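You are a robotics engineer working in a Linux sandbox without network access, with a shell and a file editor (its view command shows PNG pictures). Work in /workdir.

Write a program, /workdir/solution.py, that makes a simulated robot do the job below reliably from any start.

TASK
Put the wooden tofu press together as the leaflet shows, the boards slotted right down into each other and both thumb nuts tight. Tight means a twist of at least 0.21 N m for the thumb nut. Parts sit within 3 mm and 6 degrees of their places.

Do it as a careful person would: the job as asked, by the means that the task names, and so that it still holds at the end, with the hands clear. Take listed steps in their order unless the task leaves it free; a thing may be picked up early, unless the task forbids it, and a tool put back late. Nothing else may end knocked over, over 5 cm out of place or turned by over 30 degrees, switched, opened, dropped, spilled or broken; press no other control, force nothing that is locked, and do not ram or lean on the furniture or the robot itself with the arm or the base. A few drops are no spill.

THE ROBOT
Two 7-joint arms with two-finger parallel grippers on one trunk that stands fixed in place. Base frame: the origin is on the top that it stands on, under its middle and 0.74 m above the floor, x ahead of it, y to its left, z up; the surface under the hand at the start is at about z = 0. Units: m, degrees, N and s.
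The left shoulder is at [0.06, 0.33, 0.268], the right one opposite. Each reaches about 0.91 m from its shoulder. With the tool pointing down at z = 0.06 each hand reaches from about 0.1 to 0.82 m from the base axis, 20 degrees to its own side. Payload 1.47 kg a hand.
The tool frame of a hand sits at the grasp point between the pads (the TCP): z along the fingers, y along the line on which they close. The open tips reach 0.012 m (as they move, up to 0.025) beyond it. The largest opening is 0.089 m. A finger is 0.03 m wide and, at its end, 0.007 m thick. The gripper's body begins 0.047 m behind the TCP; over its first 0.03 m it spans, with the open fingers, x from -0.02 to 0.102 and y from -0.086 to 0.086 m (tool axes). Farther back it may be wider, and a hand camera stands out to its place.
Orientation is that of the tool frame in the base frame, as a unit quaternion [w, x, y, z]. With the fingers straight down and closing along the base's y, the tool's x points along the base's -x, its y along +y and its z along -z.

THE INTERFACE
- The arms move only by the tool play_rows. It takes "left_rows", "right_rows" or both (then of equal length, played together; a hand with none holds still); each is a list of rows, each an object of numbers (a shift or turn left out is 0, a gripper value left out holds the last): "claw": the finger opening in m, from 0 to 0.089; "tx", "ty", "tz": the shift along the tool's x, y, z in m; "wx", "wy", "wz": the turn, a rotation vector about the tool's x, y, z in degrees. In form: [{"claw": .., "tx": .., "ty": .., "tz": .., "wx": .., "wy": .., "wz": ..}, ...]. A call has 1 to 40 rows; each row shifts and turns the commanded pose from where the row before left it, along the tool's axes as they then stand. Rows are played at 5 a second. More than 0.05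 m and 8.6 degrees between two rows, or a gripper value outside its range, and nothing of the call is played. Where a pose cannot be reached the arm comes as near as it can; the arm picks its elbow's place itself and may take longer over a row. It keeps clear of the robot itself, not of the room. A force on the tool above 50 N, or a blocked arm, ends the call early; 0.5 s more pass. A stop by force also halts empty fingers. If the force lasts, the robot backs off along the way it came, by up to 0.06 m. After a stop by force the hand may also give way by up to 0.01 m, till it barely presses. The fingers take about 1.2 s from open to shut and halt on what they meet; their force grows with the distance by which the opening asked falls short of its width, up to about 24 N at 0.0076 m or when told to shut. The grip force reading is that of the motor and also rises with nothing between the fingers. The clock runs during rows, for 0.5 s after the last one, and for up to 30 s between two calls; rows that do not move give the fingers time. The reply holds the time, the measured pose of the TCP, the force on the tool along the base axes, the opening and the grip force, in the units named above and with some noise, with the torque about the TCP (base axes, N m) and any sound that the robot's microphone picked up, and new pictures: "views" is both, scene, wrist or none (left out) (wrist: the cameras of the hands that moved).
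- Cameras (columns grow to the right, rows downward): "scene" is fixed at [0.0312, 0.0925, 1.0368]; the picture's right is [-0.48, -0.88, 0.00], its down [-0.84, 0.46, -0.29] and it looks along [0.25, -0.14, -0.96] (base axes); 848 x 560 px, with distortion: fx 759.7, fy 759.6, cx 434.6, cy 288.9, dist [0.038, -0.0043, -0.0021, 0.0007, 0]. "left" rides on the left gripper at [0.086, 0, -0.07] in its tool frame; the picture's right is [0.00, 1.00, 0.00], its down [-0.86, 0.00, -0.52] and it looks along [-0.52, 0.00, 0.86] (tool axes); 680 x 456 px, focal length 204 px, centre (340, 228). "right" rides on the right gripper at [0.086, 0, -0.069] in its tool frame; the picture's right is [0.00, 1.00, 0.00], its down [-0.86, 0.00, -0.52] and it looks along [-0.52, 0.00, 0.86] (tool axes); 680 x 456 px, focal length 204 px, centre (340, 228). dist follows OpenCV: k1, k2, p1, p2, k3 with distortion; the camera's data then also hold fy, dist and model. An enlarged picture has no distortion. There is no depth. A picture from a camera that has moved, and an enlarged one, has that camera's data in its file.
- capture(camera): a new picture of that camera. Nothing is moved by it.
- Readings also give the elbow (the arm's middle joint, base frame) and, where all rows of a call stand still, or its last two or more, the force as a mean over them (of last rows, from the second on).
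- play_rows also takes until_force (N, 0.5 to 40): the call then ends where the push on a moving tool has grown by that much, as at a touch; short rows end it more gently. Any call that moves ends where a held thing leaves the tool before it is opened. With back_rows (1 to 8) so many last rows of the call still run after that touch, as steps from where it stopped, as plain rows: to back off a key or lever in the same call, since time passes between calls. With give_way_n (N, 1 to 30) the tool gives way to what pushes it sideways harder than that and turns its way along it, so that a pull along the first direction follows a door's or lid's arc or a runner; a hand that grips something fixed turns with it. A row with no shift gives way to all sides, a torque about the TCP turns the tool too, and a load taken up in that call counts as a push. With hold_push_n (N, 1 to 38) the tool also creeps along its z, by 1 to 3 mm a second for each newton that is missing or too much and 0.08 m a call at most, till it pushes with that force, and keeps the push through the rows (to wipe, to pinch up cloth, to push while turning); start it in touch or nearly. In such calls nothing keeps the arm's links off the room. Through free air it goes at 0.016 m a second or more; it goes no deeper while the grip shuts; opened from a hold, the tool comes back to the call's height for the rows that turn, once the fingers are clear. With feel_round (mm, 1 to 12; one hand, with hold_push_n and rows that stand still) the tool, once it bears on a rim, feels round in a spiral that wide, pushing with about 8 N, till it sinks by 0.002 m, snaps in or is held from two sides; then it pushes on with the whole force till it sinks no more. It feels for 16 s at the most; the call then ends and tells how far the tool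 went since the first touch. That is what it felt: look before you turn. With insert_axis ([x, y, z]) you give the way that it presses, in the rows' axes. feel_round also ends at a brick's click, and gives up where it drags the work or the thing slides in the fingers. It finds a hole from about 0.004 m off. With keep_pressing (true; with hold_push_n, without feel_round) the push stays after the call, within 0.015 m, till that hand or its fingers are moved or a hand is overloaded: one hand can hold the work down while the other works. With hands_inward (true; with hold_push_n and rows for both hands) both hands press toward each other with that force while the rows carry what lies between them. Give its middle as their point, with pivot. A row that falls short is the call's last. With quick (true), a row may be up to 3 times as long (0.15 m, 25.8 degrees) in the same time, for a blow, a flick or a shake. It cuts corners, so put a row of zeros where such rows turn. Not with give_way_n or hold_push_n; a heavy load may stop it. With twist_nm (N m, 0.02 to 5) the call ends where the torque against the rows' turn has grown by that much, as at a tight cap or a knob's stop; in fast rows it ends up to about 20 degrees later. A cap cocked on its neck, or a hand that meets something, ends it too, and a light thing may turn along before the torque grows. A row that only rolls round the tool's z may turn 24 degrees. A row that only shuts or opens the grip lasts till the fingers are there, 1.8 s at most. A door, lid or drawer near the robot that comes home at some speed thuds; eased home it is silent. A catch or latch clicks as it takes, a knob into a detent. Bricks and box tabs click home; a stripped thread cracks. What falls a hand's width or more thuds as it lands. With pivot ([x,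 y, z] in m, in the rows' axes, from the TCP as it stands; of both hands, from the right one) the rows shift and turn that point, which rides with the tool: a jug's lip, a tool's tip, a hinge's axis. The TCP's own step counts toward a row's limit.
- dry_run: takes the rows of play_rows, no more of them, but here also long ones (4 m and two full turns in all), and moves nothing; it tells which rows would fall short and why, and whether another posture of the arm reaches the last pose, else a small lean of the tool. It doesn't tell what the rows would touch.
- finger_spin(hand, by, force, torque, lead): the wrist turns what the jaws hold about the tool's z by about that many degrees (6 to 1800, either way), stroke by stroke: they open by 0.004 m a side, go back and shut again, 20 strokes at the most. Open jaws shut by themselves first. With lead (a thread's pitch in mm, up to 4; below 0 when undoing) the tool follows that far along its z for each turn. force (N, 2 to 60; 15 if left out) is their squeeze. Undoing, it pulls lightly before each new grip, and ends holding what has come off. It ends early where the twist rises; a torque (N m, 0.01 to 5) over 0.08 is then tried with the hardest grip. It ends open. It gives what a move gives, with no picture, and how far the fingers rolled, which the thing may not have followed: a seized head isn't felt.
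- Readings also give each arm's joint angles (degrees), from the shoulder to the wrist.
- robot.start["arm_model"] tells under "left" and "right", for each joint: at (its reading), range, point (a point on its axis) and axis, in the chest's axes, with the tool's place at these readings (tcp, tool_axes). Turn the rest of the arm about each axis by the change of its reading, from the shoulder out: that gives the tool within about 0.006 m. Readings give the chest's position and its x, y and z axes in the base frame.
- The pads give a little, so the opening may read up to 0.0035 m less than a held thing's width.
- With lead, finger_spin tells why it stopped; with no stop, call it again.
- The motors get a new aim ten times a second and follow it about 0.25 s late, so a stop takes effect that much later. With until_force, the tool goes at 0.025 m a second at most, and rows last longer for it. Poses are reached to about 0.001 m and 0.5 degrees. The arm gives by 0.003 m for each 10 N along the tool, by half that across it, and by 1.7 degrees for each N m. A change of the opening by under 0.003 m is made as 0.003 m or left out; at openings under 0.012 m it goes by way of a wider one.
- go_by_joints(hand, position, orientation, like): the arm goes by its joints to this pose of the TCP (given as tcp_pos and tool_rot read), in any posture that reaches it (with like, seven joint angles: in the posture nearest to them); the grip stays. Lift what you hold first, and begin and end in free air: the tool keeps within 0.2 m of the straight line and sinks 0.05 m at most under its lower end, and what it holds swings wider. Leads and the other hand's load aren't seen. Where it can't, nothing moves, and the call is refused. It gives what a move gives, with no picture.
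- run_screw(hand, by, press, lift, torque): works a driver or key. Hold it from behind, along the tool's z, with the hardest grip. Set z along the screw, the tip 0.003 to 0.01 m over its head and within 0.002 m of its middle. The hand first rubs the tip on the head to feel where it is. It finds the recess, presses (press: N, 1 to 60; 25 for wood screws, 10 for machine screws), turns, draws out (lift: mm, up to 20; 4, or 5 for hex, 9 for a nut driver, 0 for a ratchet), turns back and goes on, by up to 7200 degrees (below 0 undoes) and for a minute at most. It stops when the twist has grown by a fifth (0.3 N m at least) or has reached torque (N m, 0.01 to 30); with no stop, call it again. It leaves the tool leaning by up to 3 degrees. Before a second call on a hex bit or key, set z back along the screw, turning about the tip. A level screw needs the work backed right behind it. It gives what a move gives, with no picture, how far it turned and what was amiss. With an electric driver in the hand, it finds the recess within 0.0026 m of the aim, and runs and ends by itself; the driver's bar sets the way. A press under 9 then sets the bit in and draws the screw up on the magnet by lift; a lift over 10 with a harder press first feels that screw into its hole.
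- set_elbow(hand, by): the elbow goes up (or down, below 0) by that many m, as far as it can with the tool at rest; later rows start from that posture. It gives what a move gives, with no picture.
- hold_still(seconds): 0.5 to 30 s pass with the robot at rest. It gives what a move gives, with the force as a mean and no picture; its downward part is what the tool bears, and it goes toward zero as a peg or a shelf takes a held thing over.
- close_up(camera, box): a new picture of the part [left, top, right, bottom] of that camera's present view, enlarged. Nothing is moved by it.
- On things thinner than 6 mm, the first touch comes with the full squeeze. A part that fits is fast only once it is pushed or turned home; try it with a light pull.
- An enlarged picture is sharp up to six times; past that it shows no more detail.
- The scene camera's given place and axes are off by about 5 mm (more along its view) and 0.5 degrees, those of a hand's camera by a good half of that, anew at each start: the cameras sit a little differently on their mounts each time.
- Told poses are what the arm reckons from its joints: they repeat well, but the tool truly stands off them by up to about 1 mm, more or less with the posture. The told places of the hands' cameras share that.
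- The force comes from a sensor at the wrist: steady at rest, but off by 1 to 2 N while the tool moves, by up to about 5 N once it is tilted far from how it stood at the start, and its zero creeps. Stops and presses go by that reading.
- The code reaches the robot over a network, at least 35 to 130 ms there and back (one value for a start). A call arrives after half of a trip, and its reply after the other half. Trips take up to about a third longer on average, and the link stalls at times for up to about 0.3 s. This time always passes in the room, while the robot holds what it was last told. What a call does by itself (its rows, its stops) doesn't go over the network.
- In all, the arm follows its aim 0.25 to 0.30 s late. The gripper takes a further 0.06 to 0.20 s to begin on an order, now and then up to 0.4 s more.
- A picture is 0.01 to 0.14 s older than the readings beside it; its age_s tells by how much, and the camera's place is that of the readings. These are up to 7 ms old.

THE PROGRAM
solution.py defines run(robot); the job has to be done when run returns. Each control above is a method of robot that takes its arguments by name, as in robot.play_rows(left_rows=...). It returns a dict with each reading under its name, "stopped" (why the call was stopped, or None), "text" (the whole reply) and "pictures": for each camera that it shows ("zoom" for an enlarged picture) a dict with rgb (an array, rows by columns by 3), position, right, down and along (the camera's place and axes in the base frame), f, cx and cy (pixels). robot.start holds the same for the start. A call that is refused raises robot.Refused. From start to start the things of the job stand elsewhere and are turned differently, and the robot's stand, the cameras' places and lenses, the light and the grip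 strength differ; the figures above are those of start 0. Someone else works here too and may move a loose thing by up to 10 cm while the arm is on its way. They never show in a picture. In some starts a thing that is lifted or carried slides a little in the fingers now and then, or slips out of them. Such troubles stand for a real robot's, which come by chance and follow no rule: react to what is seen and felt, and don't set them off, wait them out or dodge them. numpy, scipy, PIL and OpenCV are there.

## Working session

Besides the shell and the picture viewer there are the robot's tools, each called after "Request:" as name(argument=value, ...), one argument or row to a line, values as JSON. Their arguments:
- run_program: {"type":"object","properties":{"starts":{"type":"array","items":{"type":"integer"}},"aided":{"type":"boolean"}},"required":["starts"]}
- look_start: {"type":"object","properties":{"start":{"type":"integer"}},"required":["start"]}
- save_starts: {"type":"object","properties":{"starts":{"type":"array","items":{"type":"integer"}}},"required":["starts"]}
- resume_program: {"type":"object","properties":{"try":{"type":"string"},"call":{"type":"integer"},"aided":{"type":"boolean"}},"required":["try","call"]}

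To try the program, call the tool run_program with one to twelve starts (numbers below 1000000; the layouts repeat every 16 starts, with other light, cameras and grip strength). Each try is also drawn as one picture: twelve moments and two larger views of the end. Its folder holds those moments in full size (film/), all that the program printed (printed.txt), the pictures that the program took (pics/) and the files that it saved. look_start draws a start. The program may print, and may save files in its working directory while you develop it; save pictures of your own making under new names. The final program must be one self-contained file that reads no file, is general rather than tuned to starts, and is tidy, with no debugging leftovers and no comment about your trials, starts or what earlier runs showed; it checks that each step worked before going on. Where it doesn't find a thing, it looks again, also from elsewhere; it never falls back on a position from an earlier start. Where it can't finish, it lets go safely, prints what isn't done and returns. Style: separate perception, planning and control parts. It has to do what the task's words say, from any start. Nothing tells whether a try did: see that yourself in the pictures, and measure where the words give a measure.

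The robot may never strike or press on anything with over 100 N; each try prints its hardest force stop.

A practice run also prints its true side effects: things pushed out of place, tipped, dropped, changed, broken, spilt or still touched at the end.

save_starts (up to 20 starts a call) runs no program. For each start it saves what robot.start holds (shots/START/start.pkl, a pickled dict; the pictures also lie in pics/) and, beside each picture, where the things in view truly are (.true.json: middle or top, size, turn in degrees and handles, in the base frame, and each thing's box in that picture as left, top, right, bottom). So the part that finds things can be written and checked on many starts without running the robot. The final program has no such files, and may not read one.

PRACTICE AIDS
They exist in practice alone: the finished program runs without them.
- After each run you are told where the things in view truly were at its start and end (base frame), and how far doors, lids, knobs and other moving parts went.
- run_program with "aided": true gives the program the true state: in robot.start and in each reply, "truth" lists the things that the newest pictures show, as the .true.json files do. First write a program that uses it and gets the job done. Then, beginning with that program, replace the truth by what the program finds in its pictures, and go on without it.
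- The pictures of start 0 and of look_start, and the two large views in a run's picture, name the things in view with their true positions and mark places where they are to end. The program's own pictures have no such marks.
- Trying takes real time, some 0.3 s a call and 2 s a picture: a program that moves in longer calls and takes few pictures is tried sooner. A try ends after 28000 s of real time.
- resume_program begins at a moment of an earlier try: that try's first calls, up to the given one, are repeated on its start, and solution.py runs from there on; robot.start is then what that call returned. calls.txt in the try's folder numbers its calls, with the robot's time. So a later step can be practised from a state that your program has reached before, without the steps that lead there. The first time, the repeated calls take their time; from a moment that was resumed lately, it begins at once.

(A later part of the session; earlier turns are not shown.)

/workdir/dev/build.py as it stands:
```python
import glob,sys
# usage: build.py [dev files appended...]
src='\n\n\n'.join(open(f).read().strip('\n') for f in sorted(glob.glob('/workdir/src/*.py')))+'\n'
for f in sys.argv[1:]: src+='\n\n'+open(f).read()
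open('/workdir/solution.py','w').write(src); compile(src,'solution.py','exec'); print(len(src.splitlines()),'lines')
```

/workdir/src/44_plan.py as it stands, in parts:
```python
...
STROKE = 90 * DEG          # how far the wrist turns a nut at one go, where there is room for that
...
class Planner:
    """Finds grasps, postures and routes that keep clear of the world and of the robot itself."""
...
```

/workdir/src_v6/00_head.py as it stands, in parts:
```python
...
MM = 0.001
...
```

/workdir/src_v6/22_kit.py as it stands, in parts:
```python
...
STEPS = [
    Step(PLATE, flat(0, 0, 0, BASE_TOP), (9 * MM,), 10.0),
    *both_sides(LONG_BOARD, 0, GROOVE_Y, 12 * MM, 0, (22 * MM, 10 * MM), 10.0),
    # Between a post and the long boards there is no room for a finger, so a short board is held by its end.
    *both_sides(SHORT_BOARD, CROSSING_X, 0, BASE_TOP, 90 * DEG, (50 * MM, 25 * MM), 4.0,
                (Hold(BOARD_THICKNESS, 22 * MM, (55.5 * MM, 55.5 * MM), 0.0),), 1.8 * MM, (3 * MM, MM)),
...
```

```bash
cd /workdir && awk '$1>=520' runs/045_start104/log.txt | cut -c1-220 | head -70; awk '$1>=586 && $1<=606' runs/045_start104/track.txt | awk '{printf "%s %s",$1,$2; for(i=3;i<=9;i++) printf " %.0f",$i*57.296; print ""}'
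```

```text
 523  946.2   swing failed left [ 55.  -2. -62.  46.   5. 130.  -4.] [[ 80.  -5. -80.  45.   0. 130.   0.]]
 524  947.8 == TAKE thumb nut right cost 2.1 [150.   0.   0.] tilt 0 grasp [0. 0.]
 529  959.0   see#186 loose s0.83 w0.80 n204 [0. 0. 0. 0. 0. 0.] 
 532  964.9   see#187 loose s0.94 w0.91 n209 [ -0.03  -0.17   0.48   0.     0.   -15.07] 
 535  969.1   gripped 32.0 27.7 [-0.08  0.   -0.34  0.   -0.25  0.  ]
 538  973.6   see#188 held0.5 s0.87 w0.84 n173 [-0.28 -0.01 -0.37 -0.01 -0.06  0.34] 
 538  973.6   see#189 held6.0 s0.89 w0.87 n177 [-0.1  -0.   -0.52 -0.01  0.08  0.34] 
 538  973.6 -- FIT thumb nut
 543  983.7   REFUSED go_by_joints it found no way there; nothing moved
 543  983.7   swing failed right [  29.   39.   84.  107.  -42.   83. -119.] [[  29.    1.   65.  117.   -9.   84.   30.]
 [  28.   54.   92.  103.  -54.   84. -168.]]
 544  983.7   REFUSED go_by_joints it found no way there; nothing moved
 544  983.7   swing failed right [  29.   39.   84.  107.  -42.   83. -119.] [[  28.   54.   92.  103.  -54.   84. -168.]]
 545  983.7   REFUSED go_by_joints it found no way there; nothing moved
 545  983.7   swing failed right [  29.   39.   84.  107.  -42.   83. -119.] [[  28.   54.   92.  103.  -54.   84. -168.]]
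 546  983.7   REFUSED go_by_joints it found no way there; nothing moved
 546  983.7   swing failed right [  29.   39.   84.  107.  -42.   83. -119.] [[  28.   54.   92.  103.  -54.   84. -168.]]
 546  983.7 >>> Setback: the right arm finds no free way.
 567  996.7 SURVEY#190 True [('base', 104.0, 161.0, 163), ('leaflet', 589.0, 115.0, -93), ('long ra', 342.0, -63.0, 172), ('short r', 392.0, -197.0, 150)]
 567  996.7 -- FIT thumb nut
 569 1011.0   REFUSED go_by_joints it found no way there; nothing moved
 569 1011.0   swing failed right [ 91.   4. -46.  76.   3.  96.  31.] [[111.  11. -18. 108.   4.  62.  63.]]
 570 1011.0   REFUSED go_by_joints it found no way there; nothing moved
 570 1011.0   swing failed right [ 91.   4. -46.  76.   3.  96.  31.] [[111.  11. -18. 108.   4.  62.  63.]]
 571 1011.0   REFUSED go_by_joints it found no way there; nothing moved
 571 1011.0   swing failed right [ 91.   4. -46.  76.   3.  96.  31.] [[111.  11. -18. 108.   4.  62.  63.]]
 572 1011.0   REFUSED go_by_joints it found no way there; nothing moved
 572 1011.0   swing failed right [ 91.   4. -46.  76.   3.  96.  31.] [[111.  11. -18. 108.   4.  62.  63.]]
 572 1011.0 >>> Setback: the right arm finds no free way.
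 589 1016.5 SURVEY#191 True [('base', 104.0, 160.0, 163), ('leaflet', 588.0, 113.0, -93), ('long ra', 341.0, -64.0, 173), ('short r', 392.0, -198.0, 150)]
 590 1028.0 -- FIT thumb nut
 595 1037.1   see#192 base s0.82 w0.76 n251 [ 1.99 -2.36  0.97  0.01  0.01 -0.21] 
 598 1039.3   see#193 held0.5 s0.91 w0.88 n294 [-0.22 -0.   -0.24  0.   -0.09  0.35] 
 598 1039.3   see#194 held6.0 s0.91 w0.88 n295 [0.15 0.   0.05 0.01 0.02 0.01] 
 598 1039.3   see#195 base s0.82 w0.83 n285 [-0.33 -0.03  0.38 -0.01  0.01  0.04] 
 599 1041.9   lined 14 [ 0.42 -0.2   0.33 -0.18 -0.28  0.03]
 601 1041.9   see#196 held0.5 s0.94 w0.93 n374 [-0.22 -0.   -0.24 -0.01 -0.07  0.15] 
 601 1041.9   see#197 held6.0 s0.95 w0.94 n377 [ 0.12  0.   -0.09 -0.02  0.09 -0.17] 
 601 1041.9   see#198 base s0.89 w0.85 n259 [-0.03 -0.03  0.1  -0.01 -0.   -0.06] 
 601 1041.9   lined 14 [ 0.2  -0.15  0.22 -0.11 -0.09 -0.  ]
 602 1045.0   stop right row 8:  F [0.2 0.7 0. ] op 32.0 z 159.7
 604 1045.0   see#199 held0.5 s0.89 w0.87 n353 [-0.23  0.01 -0.23 -0.02 -0.06  0.35] 
 604 1045.0   see#200 held6.0 s0.89 w0.88 n356 [ 0.18  0.01 -0.14 -0.02  0.14  0.13] 
 604 1045.0   see#201 base s0.95 w0.94 n277 [ 0.19  0.27 -0.2  -0.02 -0.01  0.1 ] 
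 604 1045.0   lowered -3: [ 0.19  0.05  6.51 -0.12 -0.05 -0.  ] F [0.2 0.7 0. ] op 32.0
 652 1162.0   stop right row 6: the torque grew by the amount asked F [ 0.4  0.5 -0.7] op 32.0 z 152.8
 680 1194.6   SLOW after 23 borne 0.332 rest -0.010 tw 6 11 13 12 23 24 18 21 22 22 13 7 18 28 27 29 39 38 | op 20 20 20 20 20 20 20 20 17 17 17 14 14 7 7 7 7 7 | Fz 4.7
 684 1198.5   see#202 base s0.92 w0.90 n275 [ 0.35  0.33  0.28 -0.01 -0.   -0.4 ] 
 684 1198.5   see#203 seated s0.89 w0.86 n450 [ 0.02 -0.04 -0.92  0.03  0.23  2.95] 
 689 1207.7 peak MB 494
 689 1207.7 >>> The press is together.
 689 1207.7 real 1099 s
590 left 76 -4 -79 45 2 130 -2
591 right 85 0 -40 62 0 111 -53
592 right 79 4 -9 80 -1 93 -105
593 right 77 8 19 98 -3 74 -156
594 right 76 11 20 108 -4 62 -156
596 right 76 12 20 110 -5 58 -155
599 right 76 14 20 111 -6 56 -154
602 right 76 14 20 112 -6 55 -154
605 right 83 14 13 111 -4 55 -66
606 right 74 15 22 112 -7 55 -154
```

View /workdir/runs/045_start104/film.png

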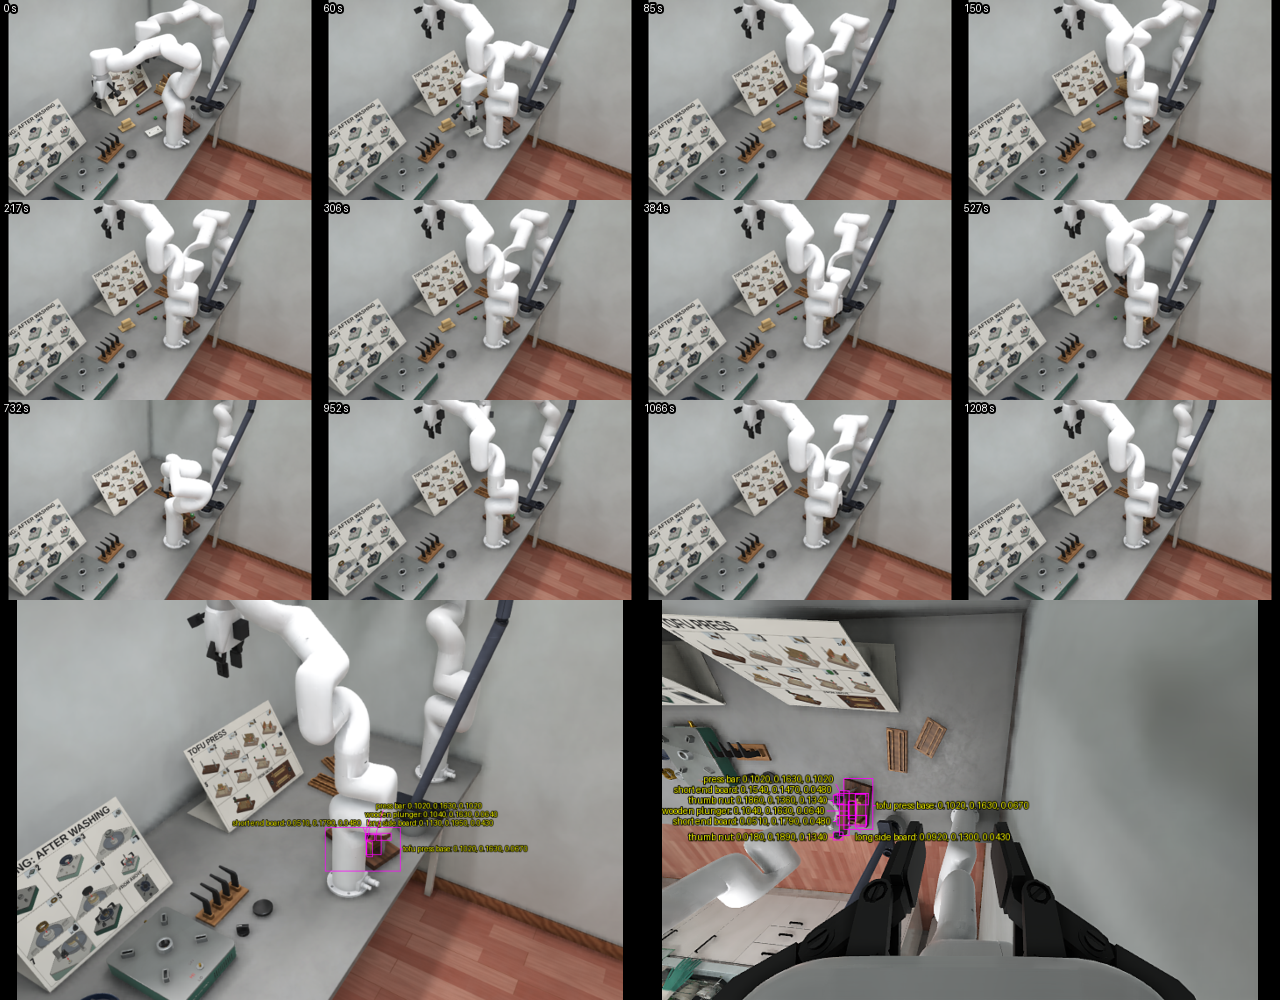

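```bash
cd /workdir && awk '$1>=268 && $1<=425' runs/045_start110/log.txt | grep -v "held0.5\|lined" | cut -c1-230 | head -90
```

```text
 268  439.7   see#108 base s0.89 w0.86 n409 [-0.26  0.09  0.11  0.04  0.04 -0.  ] 
 268  439.7   see#109 seated s0.96 w0.79 n292 [-0.79 -1.22 -0.65  0.03  0.19  0.01] 
 271  446.2 == TAKE press bar right cost 0.0 [388.85  -3.92   0.03] tilt 0 grasp [0. 0.]
 274  451.0   swing failed right [ 67.   0. -22. 121.  -0.  59. -27.] [[ 31.  -0.  14. 120.   0.  60. -28.]]
 275  452.7   swing failed right [ 67.  -0. -22. 121.  -0.  59. -27.] [[ 31.  -0.  14. 120.   0.  60. -28.]]
 277  457.8   see#110 loose s0.98 w0.96 n216 [0.5  2.98 0.36 0.   0.   0.06] 
 280  463.2   see#111 loose s0.90 w0.85 n199 [-0.57  0.24  0.33  0.    0.   -0.07] 
 282  465.6   gripped 27.9 24.3 [ 0.19  0.   -0.21  0.   -0.09  0.  ]
 284  469.1   stop right row 8: the held thing left the tool F [-0.8 -0.2  0.3] op 0.0 z 155.8
 284  469.1 >>> Setback: the press bar is not between the fingers.
 301  474.6 SURVEY#112 True [('base', 252.0, -35.0, 90), ('buffer', 220.0, 200.0, 0), ('buffer', 145.0, -22.0, 0), ('thumb n', 128.0, -154.0, 19), ('thumb n', 91.0, -250.0, -17), ('press b', 398.0, -8.0, 73, 'z13 t90', ''), ('leaf
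 301  474.6 == TAKE press bar right cost 0.0 [397.78  -7.65  13.21] tilt 90 grasp [30.  0.]
 306  516.5   see#113 loose s0.96 w0.87 n198 [-0.36  0.26 -2.75 -0.    0.05  0.  ] 
 309  521.8   see#114 loose s1.00 w1.00 n156 [-0.59  0.25  0.13  0.   -0.04 -0.  ] 
 311  524.2   gripped 13.9 23.5 [-0.36  0.    0.4   0.   -0.02  0.  ]
 314  528.4   see#116 held6.0 s0.97 w0.97 n108 [ 0.2  -0.05 -0.24 -0.03  0.14 -0.06] 
 314  528.4 == HAND OVER right
 316  531.5   see#118 held6.0 s0.90 w0.86 n102 [ 0.14  0.08  0.73  0.03 -0.68 -0.05] 
 318  537.1   swing failed left [-64. -26.  32.  78.  68. 135. -27.] [[ 52. -26. -30.  84.  28. 104.  -2.]
 322  542.2   see#119 loose s0.92 w0.93 n203 [-0.97  0.39  0.73 -0.    0.1   0.1 ] 
 325  547.4   see#120 loose s0.83 w0.69 n168 [-0.23 -0.03 -0.16  0.   -0.02 -0.02] 
 327  549.7   gripped 27.9 23.7 [0.25 0.   0.2  0.   0.18 0.  ]
 331  559.9 -- FIT press bar
 333  562.0   see#121 base s1.00 w1.00 n158 [ 0.61 -3.02  0.75  0.    0.   -0.03] 
 336  564.1   see#123 held6.0 s0.90 w0.76 n231 [-0.29  0.06  0.   -0.01  0.09  0.14] 
 336  564.1   see#124 base s1.00 w1.00 n292 [-0.1   0.04  0.17  0.    0.    0.02] 
 341  569.8   see#126 held6.0 s0.93 w0.69 n262 [ 0.06 -0.07  0.62 -0.   -0.39 -0.08] 
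 341  569.8   see#127 base s1.00 w1.00 n274 [-0.27  0.03  0.23  0.    0.    0.01] 
 344  577.4   see#129 held6.0 s0.99 w0.99 n267 [ 0.38 -0.09  0.43 -0.   -0.42 -0.08] 
 344  577.4   see#130 base s0.96 w0.82 n353 [ 0.33 -0.15 -0.33  0.04  0.02 -0.04] 
 344  577.4   lowered -3: [-0.6  -0.02 -0.49 -0.03  0.1   0.02] F [-0.9  1.2  3.4] op 27.9
 348  582.8   see#131 base s0.91 w0.85 n434 [-0.03  0.1   0.24  0.07  0.05 -0.01] 
 348  582.8   see#132 seated s0.97 w0.97 n358 [-1.1  -0.   -1.8  -0.   -0.87  0.1 ] 
 351  591.8 == TAKE buffer right cost 0.1 [145.28 -21.83  -0.  ] tilt 0 grasp [0. 0.]
 357  603.0   see#133 loose s0.79 w0.75 n169 [0. 0. 0. 0. 0. 0.] 
 360  608.9   see#134 loose s0.84 w0.81 n169 [0. 0. 0. 0. 0. 0.] 
 362  611.1   gripped 21.7 3.2 [-0.07  0.    0.22  0.   -0.13  0.  ]
 364  614.6   stop right row 7: the held thing left the tool F [-0.6  0.6 -0.3] op 20.1 z 163.6
 364  614.6 >>> Setback: the right hand was stopped on its way.
 382  623.0 SURVEY#135 True [('base', 252.0, -35.0, 90), ('buffer', 220.0, 200.0, 0), ('thumb n', 128.0, -154.0, 20), ('thumb n', 91.0, -251.0, 21), ('leaflet', 589.0, -17.0, -98), ('long ra', 327.0, -228.0, 8), ('short r', 344.0,
 382  623.0 -- FIT buffer
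 385  636.8   see#136 base s0.86 w0.70 n162 [-1.1  -3.2   0.29  0.01  0.01  0.05] 
 388  638.9   see#138 held6.0 s0.06 w0.02 n8 [ 0.69 -0.02 -2.96 -0.    7.82 -0.  ] 
 388  638.9 >>> Setback: the buffer is not between the fingers.
 407  647.7 SURVEY#139 True [('base', 252.0, -36.0, 90), ('buffer', 221.0, 199.0, 0), ('buffer', 147.0, -23.0, 0), ('thumb n', 128.0, -155.0, 11), ('thumb n', 91.0, -251.0, -14), ('leaflet', 585.0, -17.0, -97), ('long ra', 327.0, 
 408  671.0 == TAKE buffer right cost 0.2 [146.94 -23.14  -0.  ] tilt 0 grasp [0. 0.]
 414  682.7   see#140 loose s0.85 w0.82 n180 [0. 0. 0. 0. 0. 0.] 
 417  688.2   see#141 loose s0.85 w0.84 n171 [0. 0. 0. 0. 0. 0.] 
 419  690.4   gripped 21.1 2.1 [-0.61  0.    0.27  0.    0.04  0.  ]
 422  694.9   see#143 held6.0 s0.74 w0.60 n102 [-0.42  0.03  0.06  0.02 -0.3   0.  ] 
 422  694.9 -- FIT buffer
```

```bash
cd /workdir && awk '$1>=266 && $1<=310' runs/045_start111/log.txt | grep -v "held0.5\|lined" | cut -c1-260 | head -20; awk '$1>=25 && $1<=50' runs/045_start106/log.txt | grep -v "held0.5\|lined" | cut -c1-230 | head -20
```

```text
 266  430.6 == TAKE press bar right cost 0.3 [ 380.03 -233.31   -0.02] tilt 0 grasp [5. 0.]
 271  440.5   see#110 loose s0.98 w0.94 n216 [ 1.63  0.91  0.16  0.    0.   -0.08] 
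 273  445.6   stop right row 5:  F [-0.1 -0.2  0.3] op 42.0 z 29.9
 274  445.6   see#111 loose s0.10 w0.06 n21 [ 0.16 -0.72  0.11  0.    0.    0.11] 
 274  445.6 >>> Setback: the press bar is not where it was.
 291  453.8 SURVEY#112 True [('base', 260.0, -206.0, 93), ('press b', 427.0, -197.0, 93), ('buffer', 168.0, -260.0, 0), ('buffer', 457.0, -166.0, 0), ('thumb n', 119.0, -456.0, 7), ('thumb n', 252.0, -517.0, 19), ('leaflet', 595.0, -225.0, -88), ('long ra', 36
 291  453.8 == TAKE press bar right cost 0.4 [ 426.94 -197.13    0.07] tilt 0 grasp [-5.  0.]
 296  493.8   see#113 loose s0.98 w0.94 n215 [ 0.61 -0.08  0.02  0.    0.    0.06] 
 299  499.1   see#114 loose s0.96 w0.79 n211 [0.15 0.06 0.46 0.   0.   0.05] 
 301  501.4   gripped 28.1 27.8 [ 0.42  0.    0.12  0.   -0.07  0.  ]
 304  505.6   see#116 held6.0 s0.95 w0.82 n178 [-0.48  0.03 -0.25 -0.    0.24  0.12] 
 304  505.6 -- FIT press bar
 309  512.7   see#117 base s0.99 w0.87 n141 [-1.66 -1.81  0.3  -0.    0.    0.05] 
  25   15.1 SURVEY#1 True [('base', 204.0, 134.0, 91), ('long bo', 363.0, -31.0, 176), ('long bo', 360.0, -73.0, 176), ('short b', 205.0, -240.0, 6), ('short b', 201.0, -199.0, 6), ('plunger', 385.0, 305.0, 3), ('press b', 360.0, 
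  25   15.1 == TAKE drain plate left cost 2.2 [171.57 314.92   0.01] tilt 0 grasp [ 33.79 -30.  ]
  32   58.3   see#2 loose s0.92 w0.87 n174 [ 2.7  -0.23 -0.28  0.    0.   -0.03] 
  33   61.5 >>> Setback: there is no room to grip the drain plate that way.
  33   61.5 == SLIDE drain plate left [170.71 312.35  -0.27] [70.  0.  0.] cost 2.1
  39  104.3   see#3 loose s1.00 w1.00 n104 [ 0.48 -0.24  0.29  0.    0.   -0.07] 
  41  110.6   stop left row 10:  F [-0.1  0.1  1. ] op 0.0 z 39.7
  47  130.8 == TAKE drain plate right cost 1.7 [239.56 313.55   0.03] tilt 0 grasp [30.  0.]
```

```bash
cd /workdir && ls runs/045_start110 | head -20; sed -n 1,150p src/22_kit.py
```

```text
calls.txt
d
film
film.png
log.txt
pics
printed.txt
solution.py
track.txt
BASE_TOP = 22 * MM
POST_X = 88 * MM
POST_SHOULDER = 94.5 * MM
POST_TOP = 134.5 * MM
GROOVE_Y = 34 * MM       # where the long boards stand, and so where the short ones are slotted
CROSSING_X = 54 * MM     # where the short boards stand, and so where the long ones are slotted
BOARD_THICKNESS = 8 * MM
RACK_FLOOR = 10 * MM
RACK_Y = 21 * MM


def slab_shape(length, width, height, rounding):
    shape = Shape()
    shape.block((-length / 2, -width / 2, 0), (length / 2, width / 2, height))
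    shape.prism_edges(rectangle(length, width), 0, height, rounding=rounding)
    return shape


def base_shape():
    shape = slab_shape(220 * MM, 116 * MM, BASE_TOP, 0.2 * MM)
    for side in (-1, 1):
        shape.marking(rectangle(145.4 * MM, 9.3 * MM, y=side * GROOVE_Y), BASE_TOP)
        shape.drum(side * 30 * MM, 0, 4 * MM, BASE_TOP, 30 * MM)
        shape.ring(side * 30 * MM, 0, 30.7 * MM, 3 * MM, 12)
        x = side * POST_X
        shape.drum(x, 0, 7.4 * MM, BASE_TOP, POST_SHOULDER)
        shape.drum(x, 0, 4 * MM, POST_SHOULDER, POST_TOP - 0.5 * MM)
        shape.turned_edges(x, 0, [(7.4 * MM, BASE_TOP), (7.4 * MM, POST_SHOULDER), (4 * MM, POST_SHOULDER)])
        shape.turned_edges(x, 0, [(3.95 * MM, POST_SHOULDER), (3.95 * MM, POST_TOP - MM), (3 * MM, POST_TOP),
                                  (0, POST_TOP)])
    return shape


def plate_shape():
    shape = slab_shape(97 * MM, 57 * MM, 12 * MM, 0.5 * MM)
    for side in (-1, 1):
        shape.ring(side * 30 * MM, 0, 12 * MM, 4.6 * MM, 16)
    return shape


def board_shape(length, height, slot_x, slots_up):
    end, inner, outer = length / 2, slot_x - 4.4 * MM, slot_x + 4.4 * MM
    floor, half, flare = height - 25.3 * MM, BOARD_THICKNESS / 2, 2 * MM
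    right = [(end, 0), (end, height), (outer + flare, height), (outer, height - flare), (outer, floor),
             (inner, floor), (inner, height - flare), (inner - flare, height)]
    outline = np.array(right + [(-x, z) for x, z in reversed(right)])
    shape = Shape()
    shape.prism_edges(outline if slots_up else (outline * (1, -1) + (0, height))[::-1], -half, half,
                      axes=(0, 2, 1), rounding=0.2 * MM)
    low, high = (0, floor) if slots_up else (height - floor, height)
    shape.block((-end, -half, low), (end, half, high))
    for start, stop in ((-end, -outer - MM), (MM - inner, inner - MM), (outer + MM, end)):
        shape.block((start, -half, 0), (stop, half, height))
    return shape


def rack_shape(board_length):
    shape = slab_shape(board_length + 22 * MM, 80 * MM, RACK_FLOOR, 1.5 * MM)
    corner = np.array([board_length / 2 + 5 * MM, 9 * MM, 5 * MM])
    for side in (-1, 1):
        shape.block(-corner, corner, pose((0, side * RACK_Y, RACK_FLOOR + 5 * MM)))
    return shape


def plunger_shape():
    shape = slab_shape(98 * MM, 57.7 * MM, 9.4 * MM, 0.5 * MM)
    shape.block((-30 * MM, -11 * MM, 9.4 * MM), (30 * MM, 11 * MM, 57.2 * MM))
    shape.prism_edges(rectangle(59.8 * MM, 22 * MM), 9.4 * MM, 57.2 * MM, rounding=0.7 * MM, ends=(1,))
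    return shape


def bar_shape():
    shape = slab_shape(208 * MM, 28 * MM, 14 * MM, 0.7 * MM)
    for side in (-1, 1):
        shape.ring(side * POST_X, 0, 14 * MM, 4.6 * MM, 16)
    return shape


def collar_shape(radius, bore, height, chamfer=MM, lobes=0, lobe_depth=0.0):
    """A chamfered drum with a hole."""
    shape = Shape(1.2 * MM)
    shape.drum(0, 0, radius * (1 - lobe_depth), 0, height - chamfer)
    foot = [(bore, chamfer), (bore + chamfer, 0), (radius - chamfer, 0), (radius, chamfer)]
    shape.turned_edges(0, 0, foot + [(r, height - z) for r, z in reversed(foot)] + foot[:1], lobes, lobe_depth)
    return shape


def nut_shape():
    """A lobed head on a brass boss."""
    head = collar_shape(16 * MM, 4.35 * MM, 12.5 * MM, lobes=8, lobe_depth=0.065)
    boss = collar_shape(9 * MM, 4.2 * MM, 8 * MM, chamfer=0.8 * MM)
    return Shape.joined([(head, pose((0, 0, 5.5 * MM))), (boss, pose())])


def leaflet_shape():
    """A card that leans back on a stand; its face looks along -y."""
    shape = Shape(8 * MM)
    half, foot, top, height = 0.211, -0.097, 0.055, 0.267
    shape.wedge([(foot, 0), (-foot, 0), (-foot, height), (top, height)], -half, half)
    card = np.array([(-half, foot, 0), (half, foot, 0), (half, top, height), (-half, top, height)])
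    facing = unit((0, -height, top - foot))
    for start, end in zip(card, np.roll(card, -1, 0)):
        shape.edge(start, end, facing, facing)
    return shape


@dataclass(frozen=True, eq=False)
class Hold:
    """How a resting part is gripped from above, across the y of a frame at the middle of its foot."""
    width: float
    tip_level: float                # how high above the foot the finger tips end
    span: tuple = (0, 0)            # from and to how far off the middle
    lean: float = 30 * DEG          # how far the hand may lean along x
    rest: np.ndarray = field(default_factory=pose)    # the part's pose in that frame
    cost: float = 0.0


def side_holds(thickness, height, span):
    """The holds on a slab that lies on one of its long sides."""
    rest = pose((0, height / 2, thickness / 2), (90 * DEG, 0, 0))
    return tuple(Hold(height, 2 * MM, span, 10 * DEG, way @ rest) for way in ways_round(pose(), 2))


def board_holds(height, span, length):
    """A firm hold on a board, and a slight one for when something lies against it."""
    return (Hold(BOARD_THICKNESS, height - 25 * MM, (0, span)),
            Hold(BOARD_THICKNESS, height - 13 * MM, (0, length / 2), 40 * DEG, cost=3))


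def collar_holds(width, height):
    """The holds on a round part: standing, standing where there is room on one side only, or on its side."""
    rest = pose((-height / 2, 0, width / 2), (0, 90 * DEG, 0))
    return (Hold(width, 3 * MM, lean=50 * DEG), Hold(width, 3 * MM, (5 * MM, 10 * MM), cost=0.5),
            *(Hold(width, max(width / 2 - 10 * MM, 2.5 * MM), (0, 0), 50 * DEG, way @ rest, 3)
              for way in ways_round(pose(), 2)))


@dataclass(frozen=True, eq=False)
class Kind:
    """A sort of thing. Its frame is at the middle of its foot."""
    name: str
    shape: Shape
    colour: str
    turns: int = 2             # how many ways round it is the same
    holds: tuple = ()
    side_holds: tuple = ()     # on its top and foot; from these, the other hand has to take it over
    flips: bool = False        # it is the same upside down
    soft: bool = False

    @property
```

```bash
cd /workdir && cat > dev/half.py <<'EOF'
_wt=Planner.ways_to_target
def _wt2(self,grasp,step,target,room,margin=1.5*MM):
    o=_wt(self,grasp,step,target,room,margin)
    return [x for x in o if x[2].stroke<STROKE] if step is STEPS[-1] else o
Planner.ways_to_target=_wt2
EOF
python3 dev/build.py dev/dbg.py dev/half.py
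```

```text
2818 lines
```

Request:
run_program(
  starts=[112,113,114,115,116,117],
)

```text
start 112: the program ran to its end; ended at 398 s after 218 calls; force stops 0; side effects: none; picture: runs/046_start112/film.png
truly, at the start (base frame, m): tofu press base middle [0.266, 0.01, 0.067], turned 79.0 degrees; drain plate middle [0.169, 0.215, 0.006], turned -87.0 degrees; long side board middle [0.403, -0.149, 0.04], turned 176.0 degrees; short end board middle [0.352, -0.304, 0.035], turned -156.0 degrees; long side board middle [0.4, -0.191, 0.04], turned 176.0 degrees; short end board middle [0.369, -0.342, 0.035], turned -156.0 degrees; wooden plunger middle [0.423, 0.221, 0.029], turned -93.0 degrees; press bar middle [0.451, -0.002, 0.007], turned 95.0 degrees; rubber buffer middle [0.342, 0.241, 0.008], turned 53.0 degrees; rubber buffer middle [0.212, 0.302, 0.008], turned 35.0 degrees; thumb nut middle [0.212, -0.161, 0.009], turned 72.0 degrees; thumb nut middle [0.147, -0.216, 0.009], turned 69.0 degrees; iron pot prong middle [0.345, 0.425, 0.044], turned -180.0 degrees; long board rack middle [0.402, -0.17, 0.01], turned -94.0 degrees; iron pot prong middle [0.345, 0.465, 0.044], turned -180.0 degrees; leaflet middle [0.606, 0.021, 0.133], turned -91.0 degrees
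truly, at the end (base frame, m): tofu press base middle [0.266, 0.01, 0.067], turned 79.0 degrees; drain plate middle [0.266, 0.01, 0.029], turned 79.0 degrees; long side board middle [0.299, 0.004, 0.043], turned -101.0 degrees; short end board middle [0.352, -0.304, 0.035], turned -156.0 degrees; long side board middle [0.413, -0.243, 0.013], turned 167.0 degrees; short end board middle [0.369, -0.343, 0.035], turned -156.0 degrees; wooden plunger middle [0.423, 0.221, 0.029], turned -93.0 degrees; press bar middle [0.451, -0.002, 0.007], turned 95.0 degrees; rubber buffer middle [0.342, 0.241, 0.008], turned 53.0 degrees; rubber buffer middle [0.212, 0.302, 0.008], turned 35.0 degrees; thumb nut middle [0.212, -0.161, 0.009], turned 72.0 degrees; thumb nut middle [0.147, -0.216, 0.009], turned 69.0 degrees
Setback: the long board is not between the fingers.
Setback: the long board is out of reach.
Setback: the long board is out of reach.
Setback: the long board is out of reach.
Setback: no long board is in sight.
Setback: the long board is out of reach.
Setback: the long board is out of reach.
Setback: the long board is out of reach.
Not built in: long board, short board, short board, plunger, press bar, buffer, buffer, thumb nut, thumb nut.

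start 113: the program ran to its end; ended at 1163 s after 685 calls; force stops 0; side effects: none; picture: runs/046_start113/film.png
truly, at the start (base frame, m): tofu press base middle [0.199, 0.028, 0.067], turned -20.0 degrees; drain plate middle [0.26, 0.236, 0.006], turned -56.0 degrees; long side board middle [0.328, -0.145, 0.04], turned 174.0 degrees; short end board middle [0.307, -0.281, 0.035], turned -167.0 degrees; long side board middle [0.323, -0.187, 0.04], turned 174.0 degrees; short end board middle [0.317, -0.322, 0.035], turned -167.0 degrees; wooden plunger middle [0.42, 0.226, 0.029], turned -118.0 degrees; press bar middle [0.381, 0.014, 0.007], turned -78.0 degrees; rubber buffer middle [0.185, -0.115, 0.008], turned 107.0 degrees; rubber buffer middle [0.112, 0.188, 0.008], turned 31.0 degrees; thumb nut middle [0.079, -0.102, 0.009], turned 173.0 degrees; thumb nut middle [0.083, -0.153, 0.009], turned 99.0 degrees; iron pot prong middle [0.345, 0.425, 0.044], turned -180.0 degrees; iron pot prong middle [0.345, 0.465, 0.044], turned -180.0 degrees; long board rack middle [0.325, -0.166, 0.01], turned -96.0 degrees; leaflet middle [0.593, 0.09, 0.133], turned -90.0 degrees
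truly, at the end (base frame, m): tofu press base middle [0.198, 0.03, 0.067], turned -20.0 degrees; drain plate middle [0.198, 0.03, 0.029], turned -20.0 degrees; long side board middle [0.186, -0.002, 0.043], turned 160.0 degrees; short end board middle [0.249, 0.011, 0.048], turned 70.0 degrees; long side board middle [0.21, 0.062, 0.043], turned 160.0 degrees; short end board middle [0.147, 0.049, 0.048], turned 70.0 degrees; wooden plunger middle [0.199, 0.029, 0.064], turned -20.0 degrees; press bar middle [0.198, 0.03, 0.102], turned -21.0 degrees; rubber buffer middle [0.281, -0.001, 0.117], turned -117.0 degrees; rubber buffer middle [0.115, 0.061, 0.117], turned 160.0 degrees; thumb nut middle [0.281, 0.0, 0.134], turned -138.0 degrees; thumb nut middle [0.115, 0.06, 0.134], turned 65.0 degrees
Setback: the short board is not between the fingers.
Setback: the left hand was stopped on its way.
The press is together.

start 114: the program ran to its end; ended at 2633 s after 1979 calls; force stops 0; side effects: none; picture: runs/046_start114/film.png
truly, at the start (base frame, m): tofu press base middle [0.211, -0.056, 0.067], turned -90.0 degrees; drain plate middle [0.203, 0.185, 0.006], turned 130.0 degrees; long side board middle [0.271, -0.213, 0.04], turned 176.0 degrees; short end board middle [0.267, -0.344, 0.035], turned 170.0 degrees; long side board middle [0.268, -0.255, 0.04], turned 176.0 degrees; short end board middle [0.259, -0.385, 0.035], turned 170.0 degrees; wooden plunger middle [0.346, 0.179, 0.029], turned 13.0 degrees; press bar middle [0.329, -0.044, 0.007], turned 79.0 degrees; rubber buffer middle [-0.031, 0.235, 0.008], turned 0.0 degrees; rubber buffer middle [0.198, 0.091, 0.008], turned -7.0 degrees; thumb nut middle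 [0.039, -0.095, 0.009], turned -53.0 degrees; thumb nut middle [0.147, -0.223, 0.009], turned 81.0 degrees; leaflet middle [0.545, -0.019, 0.133], turned -97.0 degrees; long board rack middle [0.27, -0.234, 0.01], turned -94.0 degrees; short board rack middle [0.263, -0.364, 0.01], turned -100.0 degrees; iron pot prong middle [0.295, 0.375, 0.044], turned -180.0 degrees
truly, at the end (base frame, m): tofu press base middle [0.223, -0.025, 0.067], turned -91.0 degrees; long side board middle [0.257, -0.026, 0.043], turned 89.0 degrees; short end board middle [0.224, 0.028, 0.048], turned -1.0 degrees; long side board middle [0.188, -0.025, 0.043], turned 89.0 degrees; short end board middle [0.221, -0.08, 0.048], turned 179.0 degrees; wooden plunger middle [0.222, -0.027, 0.064], turned 89.0 degrees; press bar middle [0.223, -0.026, 0.102], turned -91.0 degrees; rubber buffer middle [0.224, 0.062, 0.117], turned 47.0 degrees; thumb nut middle [0.221, -0.113, 0.134], turned -72.0 degrees; thumb nut middle [0.224, 0.063, 0.134], turned -117.0 degrees
Setback: the plunger is not between the fingers.
Setback: the press bar is not where it was.
Setback: the press bar is not between the fingers.
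Setback: the thumb nut does not get tight.
The press is together.

start 115: the program ran to its end; ended at 3098 s after 2312 calls; force stops 0; side effects: none; picture: runs/046_start115/film.png
truly, at the start (base frame, m): tofu press base middle [0.273, 0.028, 0.067], turned -80.0 degrees; drain plate middle [0.069, 0.206, 0.006], turned -75.0 degrees; long side board middle [0.36, -0.144, 0.04], turned -169.0 degrees; short end board middle [0.317, -0.276, 0.035], turned -176.0 degrees; long side board middle [0.368, -0.185, 0.04], turned -169.0 degrees; short end board middle [0.319, -0.318, 0.035], turned -176.0 degrees; wooden plunger middle [0.348, 0.27, 0.029], turned 160.0 degrees; press bar middle [0.408, 0.068, 0.007], turned -86.0 degrees; rubber buffer middle [0.148, 0.046, 0.008], turned 154.0 degrees; rubber buffer middle [0.074, 0.015, 0.008], turned 145.0 degrees; thumb nut middle [0.12, -0.142, 0.009], turned 148.0 degrees; thumb nut middle [0.169, -0.233, 0.009], turned 76.0 degrees; long board rack middle [0.364, -0.165, 0.01], turned -79.0 degrees; iron pot prong middle [0.345, 0.425, 0.044], turned -180.0 degrees; leaflet middle [0.593, 0.036, 0.133], turned -87.0 degrees; short board rack middle [0.318, -0.297, 0.01], turned -86.0 degrees
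truly, at the end (base frame, m): tofu press base middle [0.275, 0.073, 0.067], turned -73.0 degrees; long side board middle [0.242, 0.062, 0.043], turned -73.0 degrees; short end board middle [0.291, 0.021, 0.048], turned -163.0 degrees; long side board middle [0.307, 0.082, 0.043], turned -73.0 degrees; short end board middle [0.259, 0.124, 0.048], turned -163.0 degrees; wooden plunger middle [0.275, 0.071, 0.064], turned 107.0 degrees; press bar middle [0.276, 0.073, 0.102], turned -73.0 degrees; rubber buffer middle [0.301, -0.012, 0.117], turned 31.0 degrees; rubber buffer middle [0.249, 0.157, 0.117], turned 113.0 degrees; thumb nut middle [0.3, -0.011, 0.134], turned -101.0 degrees; thumb nut middle [0.249, 0.157, 0.134], turned -57.0 degrees
Setback: the buffer is not where it was.
Setback: the buffer does not sit right.
Setback: the thumb nut is not between the fingers.
Setback: the thumb nut does not get tight.
The press is together.

start 116: the program ran to its end; ended at 2531 s after 1841 calls; force stops 0; side effects: none; picture: runs/046_start116/film.png
truly, at the start (base frame, m): tofu press base middle [0.268, -0.062, 0.067], turned -102.0 degrees; drain plate middle [0.373, 0.162, 0.006], turned -34.0 degrees; long side board middle [0.378, -0.263, 0.04], turned -178.0 degrees; short end board middle [0.191, -0.402, 0.035], turned -159.0 degrees; long side board middle [0.379, -0.305, 0.04], turned -178.0 degrees; short end board middle [0.206, -0.441, 0.035], turned -159.0 degrees; wooden plunger middle [0.135, 0.213, 0.029], turned 47.0 degrees; press bar middle [0.38, -0.085, 0.007], turned -90.0 degrees; rubber buffer middle [0.422, -0.129, 0.008], turned 113.0 degrees; rubber buffer middle [0.129, -0.031, 0.008], turned 61.0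 degrees; thumb nut middle [0.191, -0.275, 0.009], turned 71.0 degrees; thumb nut middle [0.314, -0.378, 0.009], turned 78.0 degrees; leaflet middle [0.554, -0.014, 0.133], turned -91.0 degrees; long board rack middle [0.379, -0.284, 0.01], turned -88.0 degrees; iron pot prong middle [0.345, 0.325, 0.044], turned -180.0 degrees; short board rack middle [0.199, -0.421, 0.01], turned -69.0 degrees
truly, at the end (base frame, m): tofu press base middle [0.28, -0.031, 0.067], turned -105.0 degrees; long side board middle [0.247, -0.021, 0.043], turned -105.0 degrees; short end board middle [0.293, 0.022, 0.048], turned 165.0 degrees; long side board middle [0.313, -0.039, 0.043], turned -105.0 degrees; short end board middle [0.266, -0.082, 0.048], turned -15.0 degrees; wooden plunger middle [0.279, -0.029, 0.064], turned -105.0 degrees; press bar middle [0.28, -0.031, 0.102], turned 75.0 degrees; rubber buffer middle [0.302, 0.054, 0.117], turned 163.0 degrees; thumb nut middle [0.302, 0.054, 0.134], turned -40.0 degrees; thumb nut middle [0.257, -0.116, 0.134], turned -175.0 degrees
Setback: the right arm finds no free way.
Setback: the thumb nut does not get tight.
The press is together.

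start 117: the program ran to its end; ended at 1077 s after 640 calls; force stops 0; side effects: none; picture: runs/046_start117/film.png
truly, at the start (base frame, m): tofu press base middle [0.269, 0.007, 0.067], turned -94.0 degrees; drain plate middle [0.254, 0.264, 0.006], turned 7.0 degrees; long side board middle [0.353, -0.154, 0.04], turned 176.0 degrees; short end board middle [0.366, -0.304, 0.035], turned 154.0 degrees; long side board middle [0.35, -0.195, 0.04], turned 176.0 degrees; short end board middle [0.348, -0.342, 0.035], turned 154.0 degrees; wooden plunger middle [0.402, 0.311, 0.029], turned 12.0 degrees; press bar middle [0.388, 0.043, 0.007], turned -86.0 degrees; rubber buffer middle [0.283, 0.195, 0.008], turned -116.0 degrees; rubber buffer middle [0.087, 0.208, 0.008], turned 27.0 degrees; thumb nut middle [0.131, -0.165, 0.009], turned -131.0 degrees; thumb nut middle [0.191, -0.145, 0.009], turned 78.0 degrees; leaflet middle [0.566, -0.088, 0.133], turned -94.0 degrees; iron pot prong middle [0.345, 0.425, 0.044], turned -180.0 degrees; iron pot prong middle [0.345, 0.465, 0.044], turned -180.0 degrees; long board rack middle [0.351, -0.175, 0.01], turned -94.0 degrees
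truly, at the end (base frame, m): tofu press base middle [0.269, 0.01, 0.067], turned -94.0 degrees; drain plate middle [0.269, 0.01, 0.029], turned 86.0 degrees; long side board middle [0.235, 0.012, 0.043], turned -94.0 degrees; short end board middle [0.273, 0.064, 0.048], turned -4.0 degrees; long side board middle [0.303, 0.008, 0.043], turned -94.0 degrees; short end board middle [0.265, -0.044, 0.048], turned -4.0 degrees; wooden plunger middle [0.269, 0.008, 0.064], turned -94.0 degrees; press bar middle [0.27, 0.009, 0.102], turned -94.0 degrees; rubber buffer middle [0.264, -0.077, 0.117], turned -10.0 degrees; rubber buffer middle [0.275, 0.097, 0.117], turned 115.0 degrees; thumb nut middle [0.275, 0.098, 0.134], turned 106.0 degrees; thumb nut middle [0.263, -0.078, 0.134], turned 151.0 degrees
The press is together.
```

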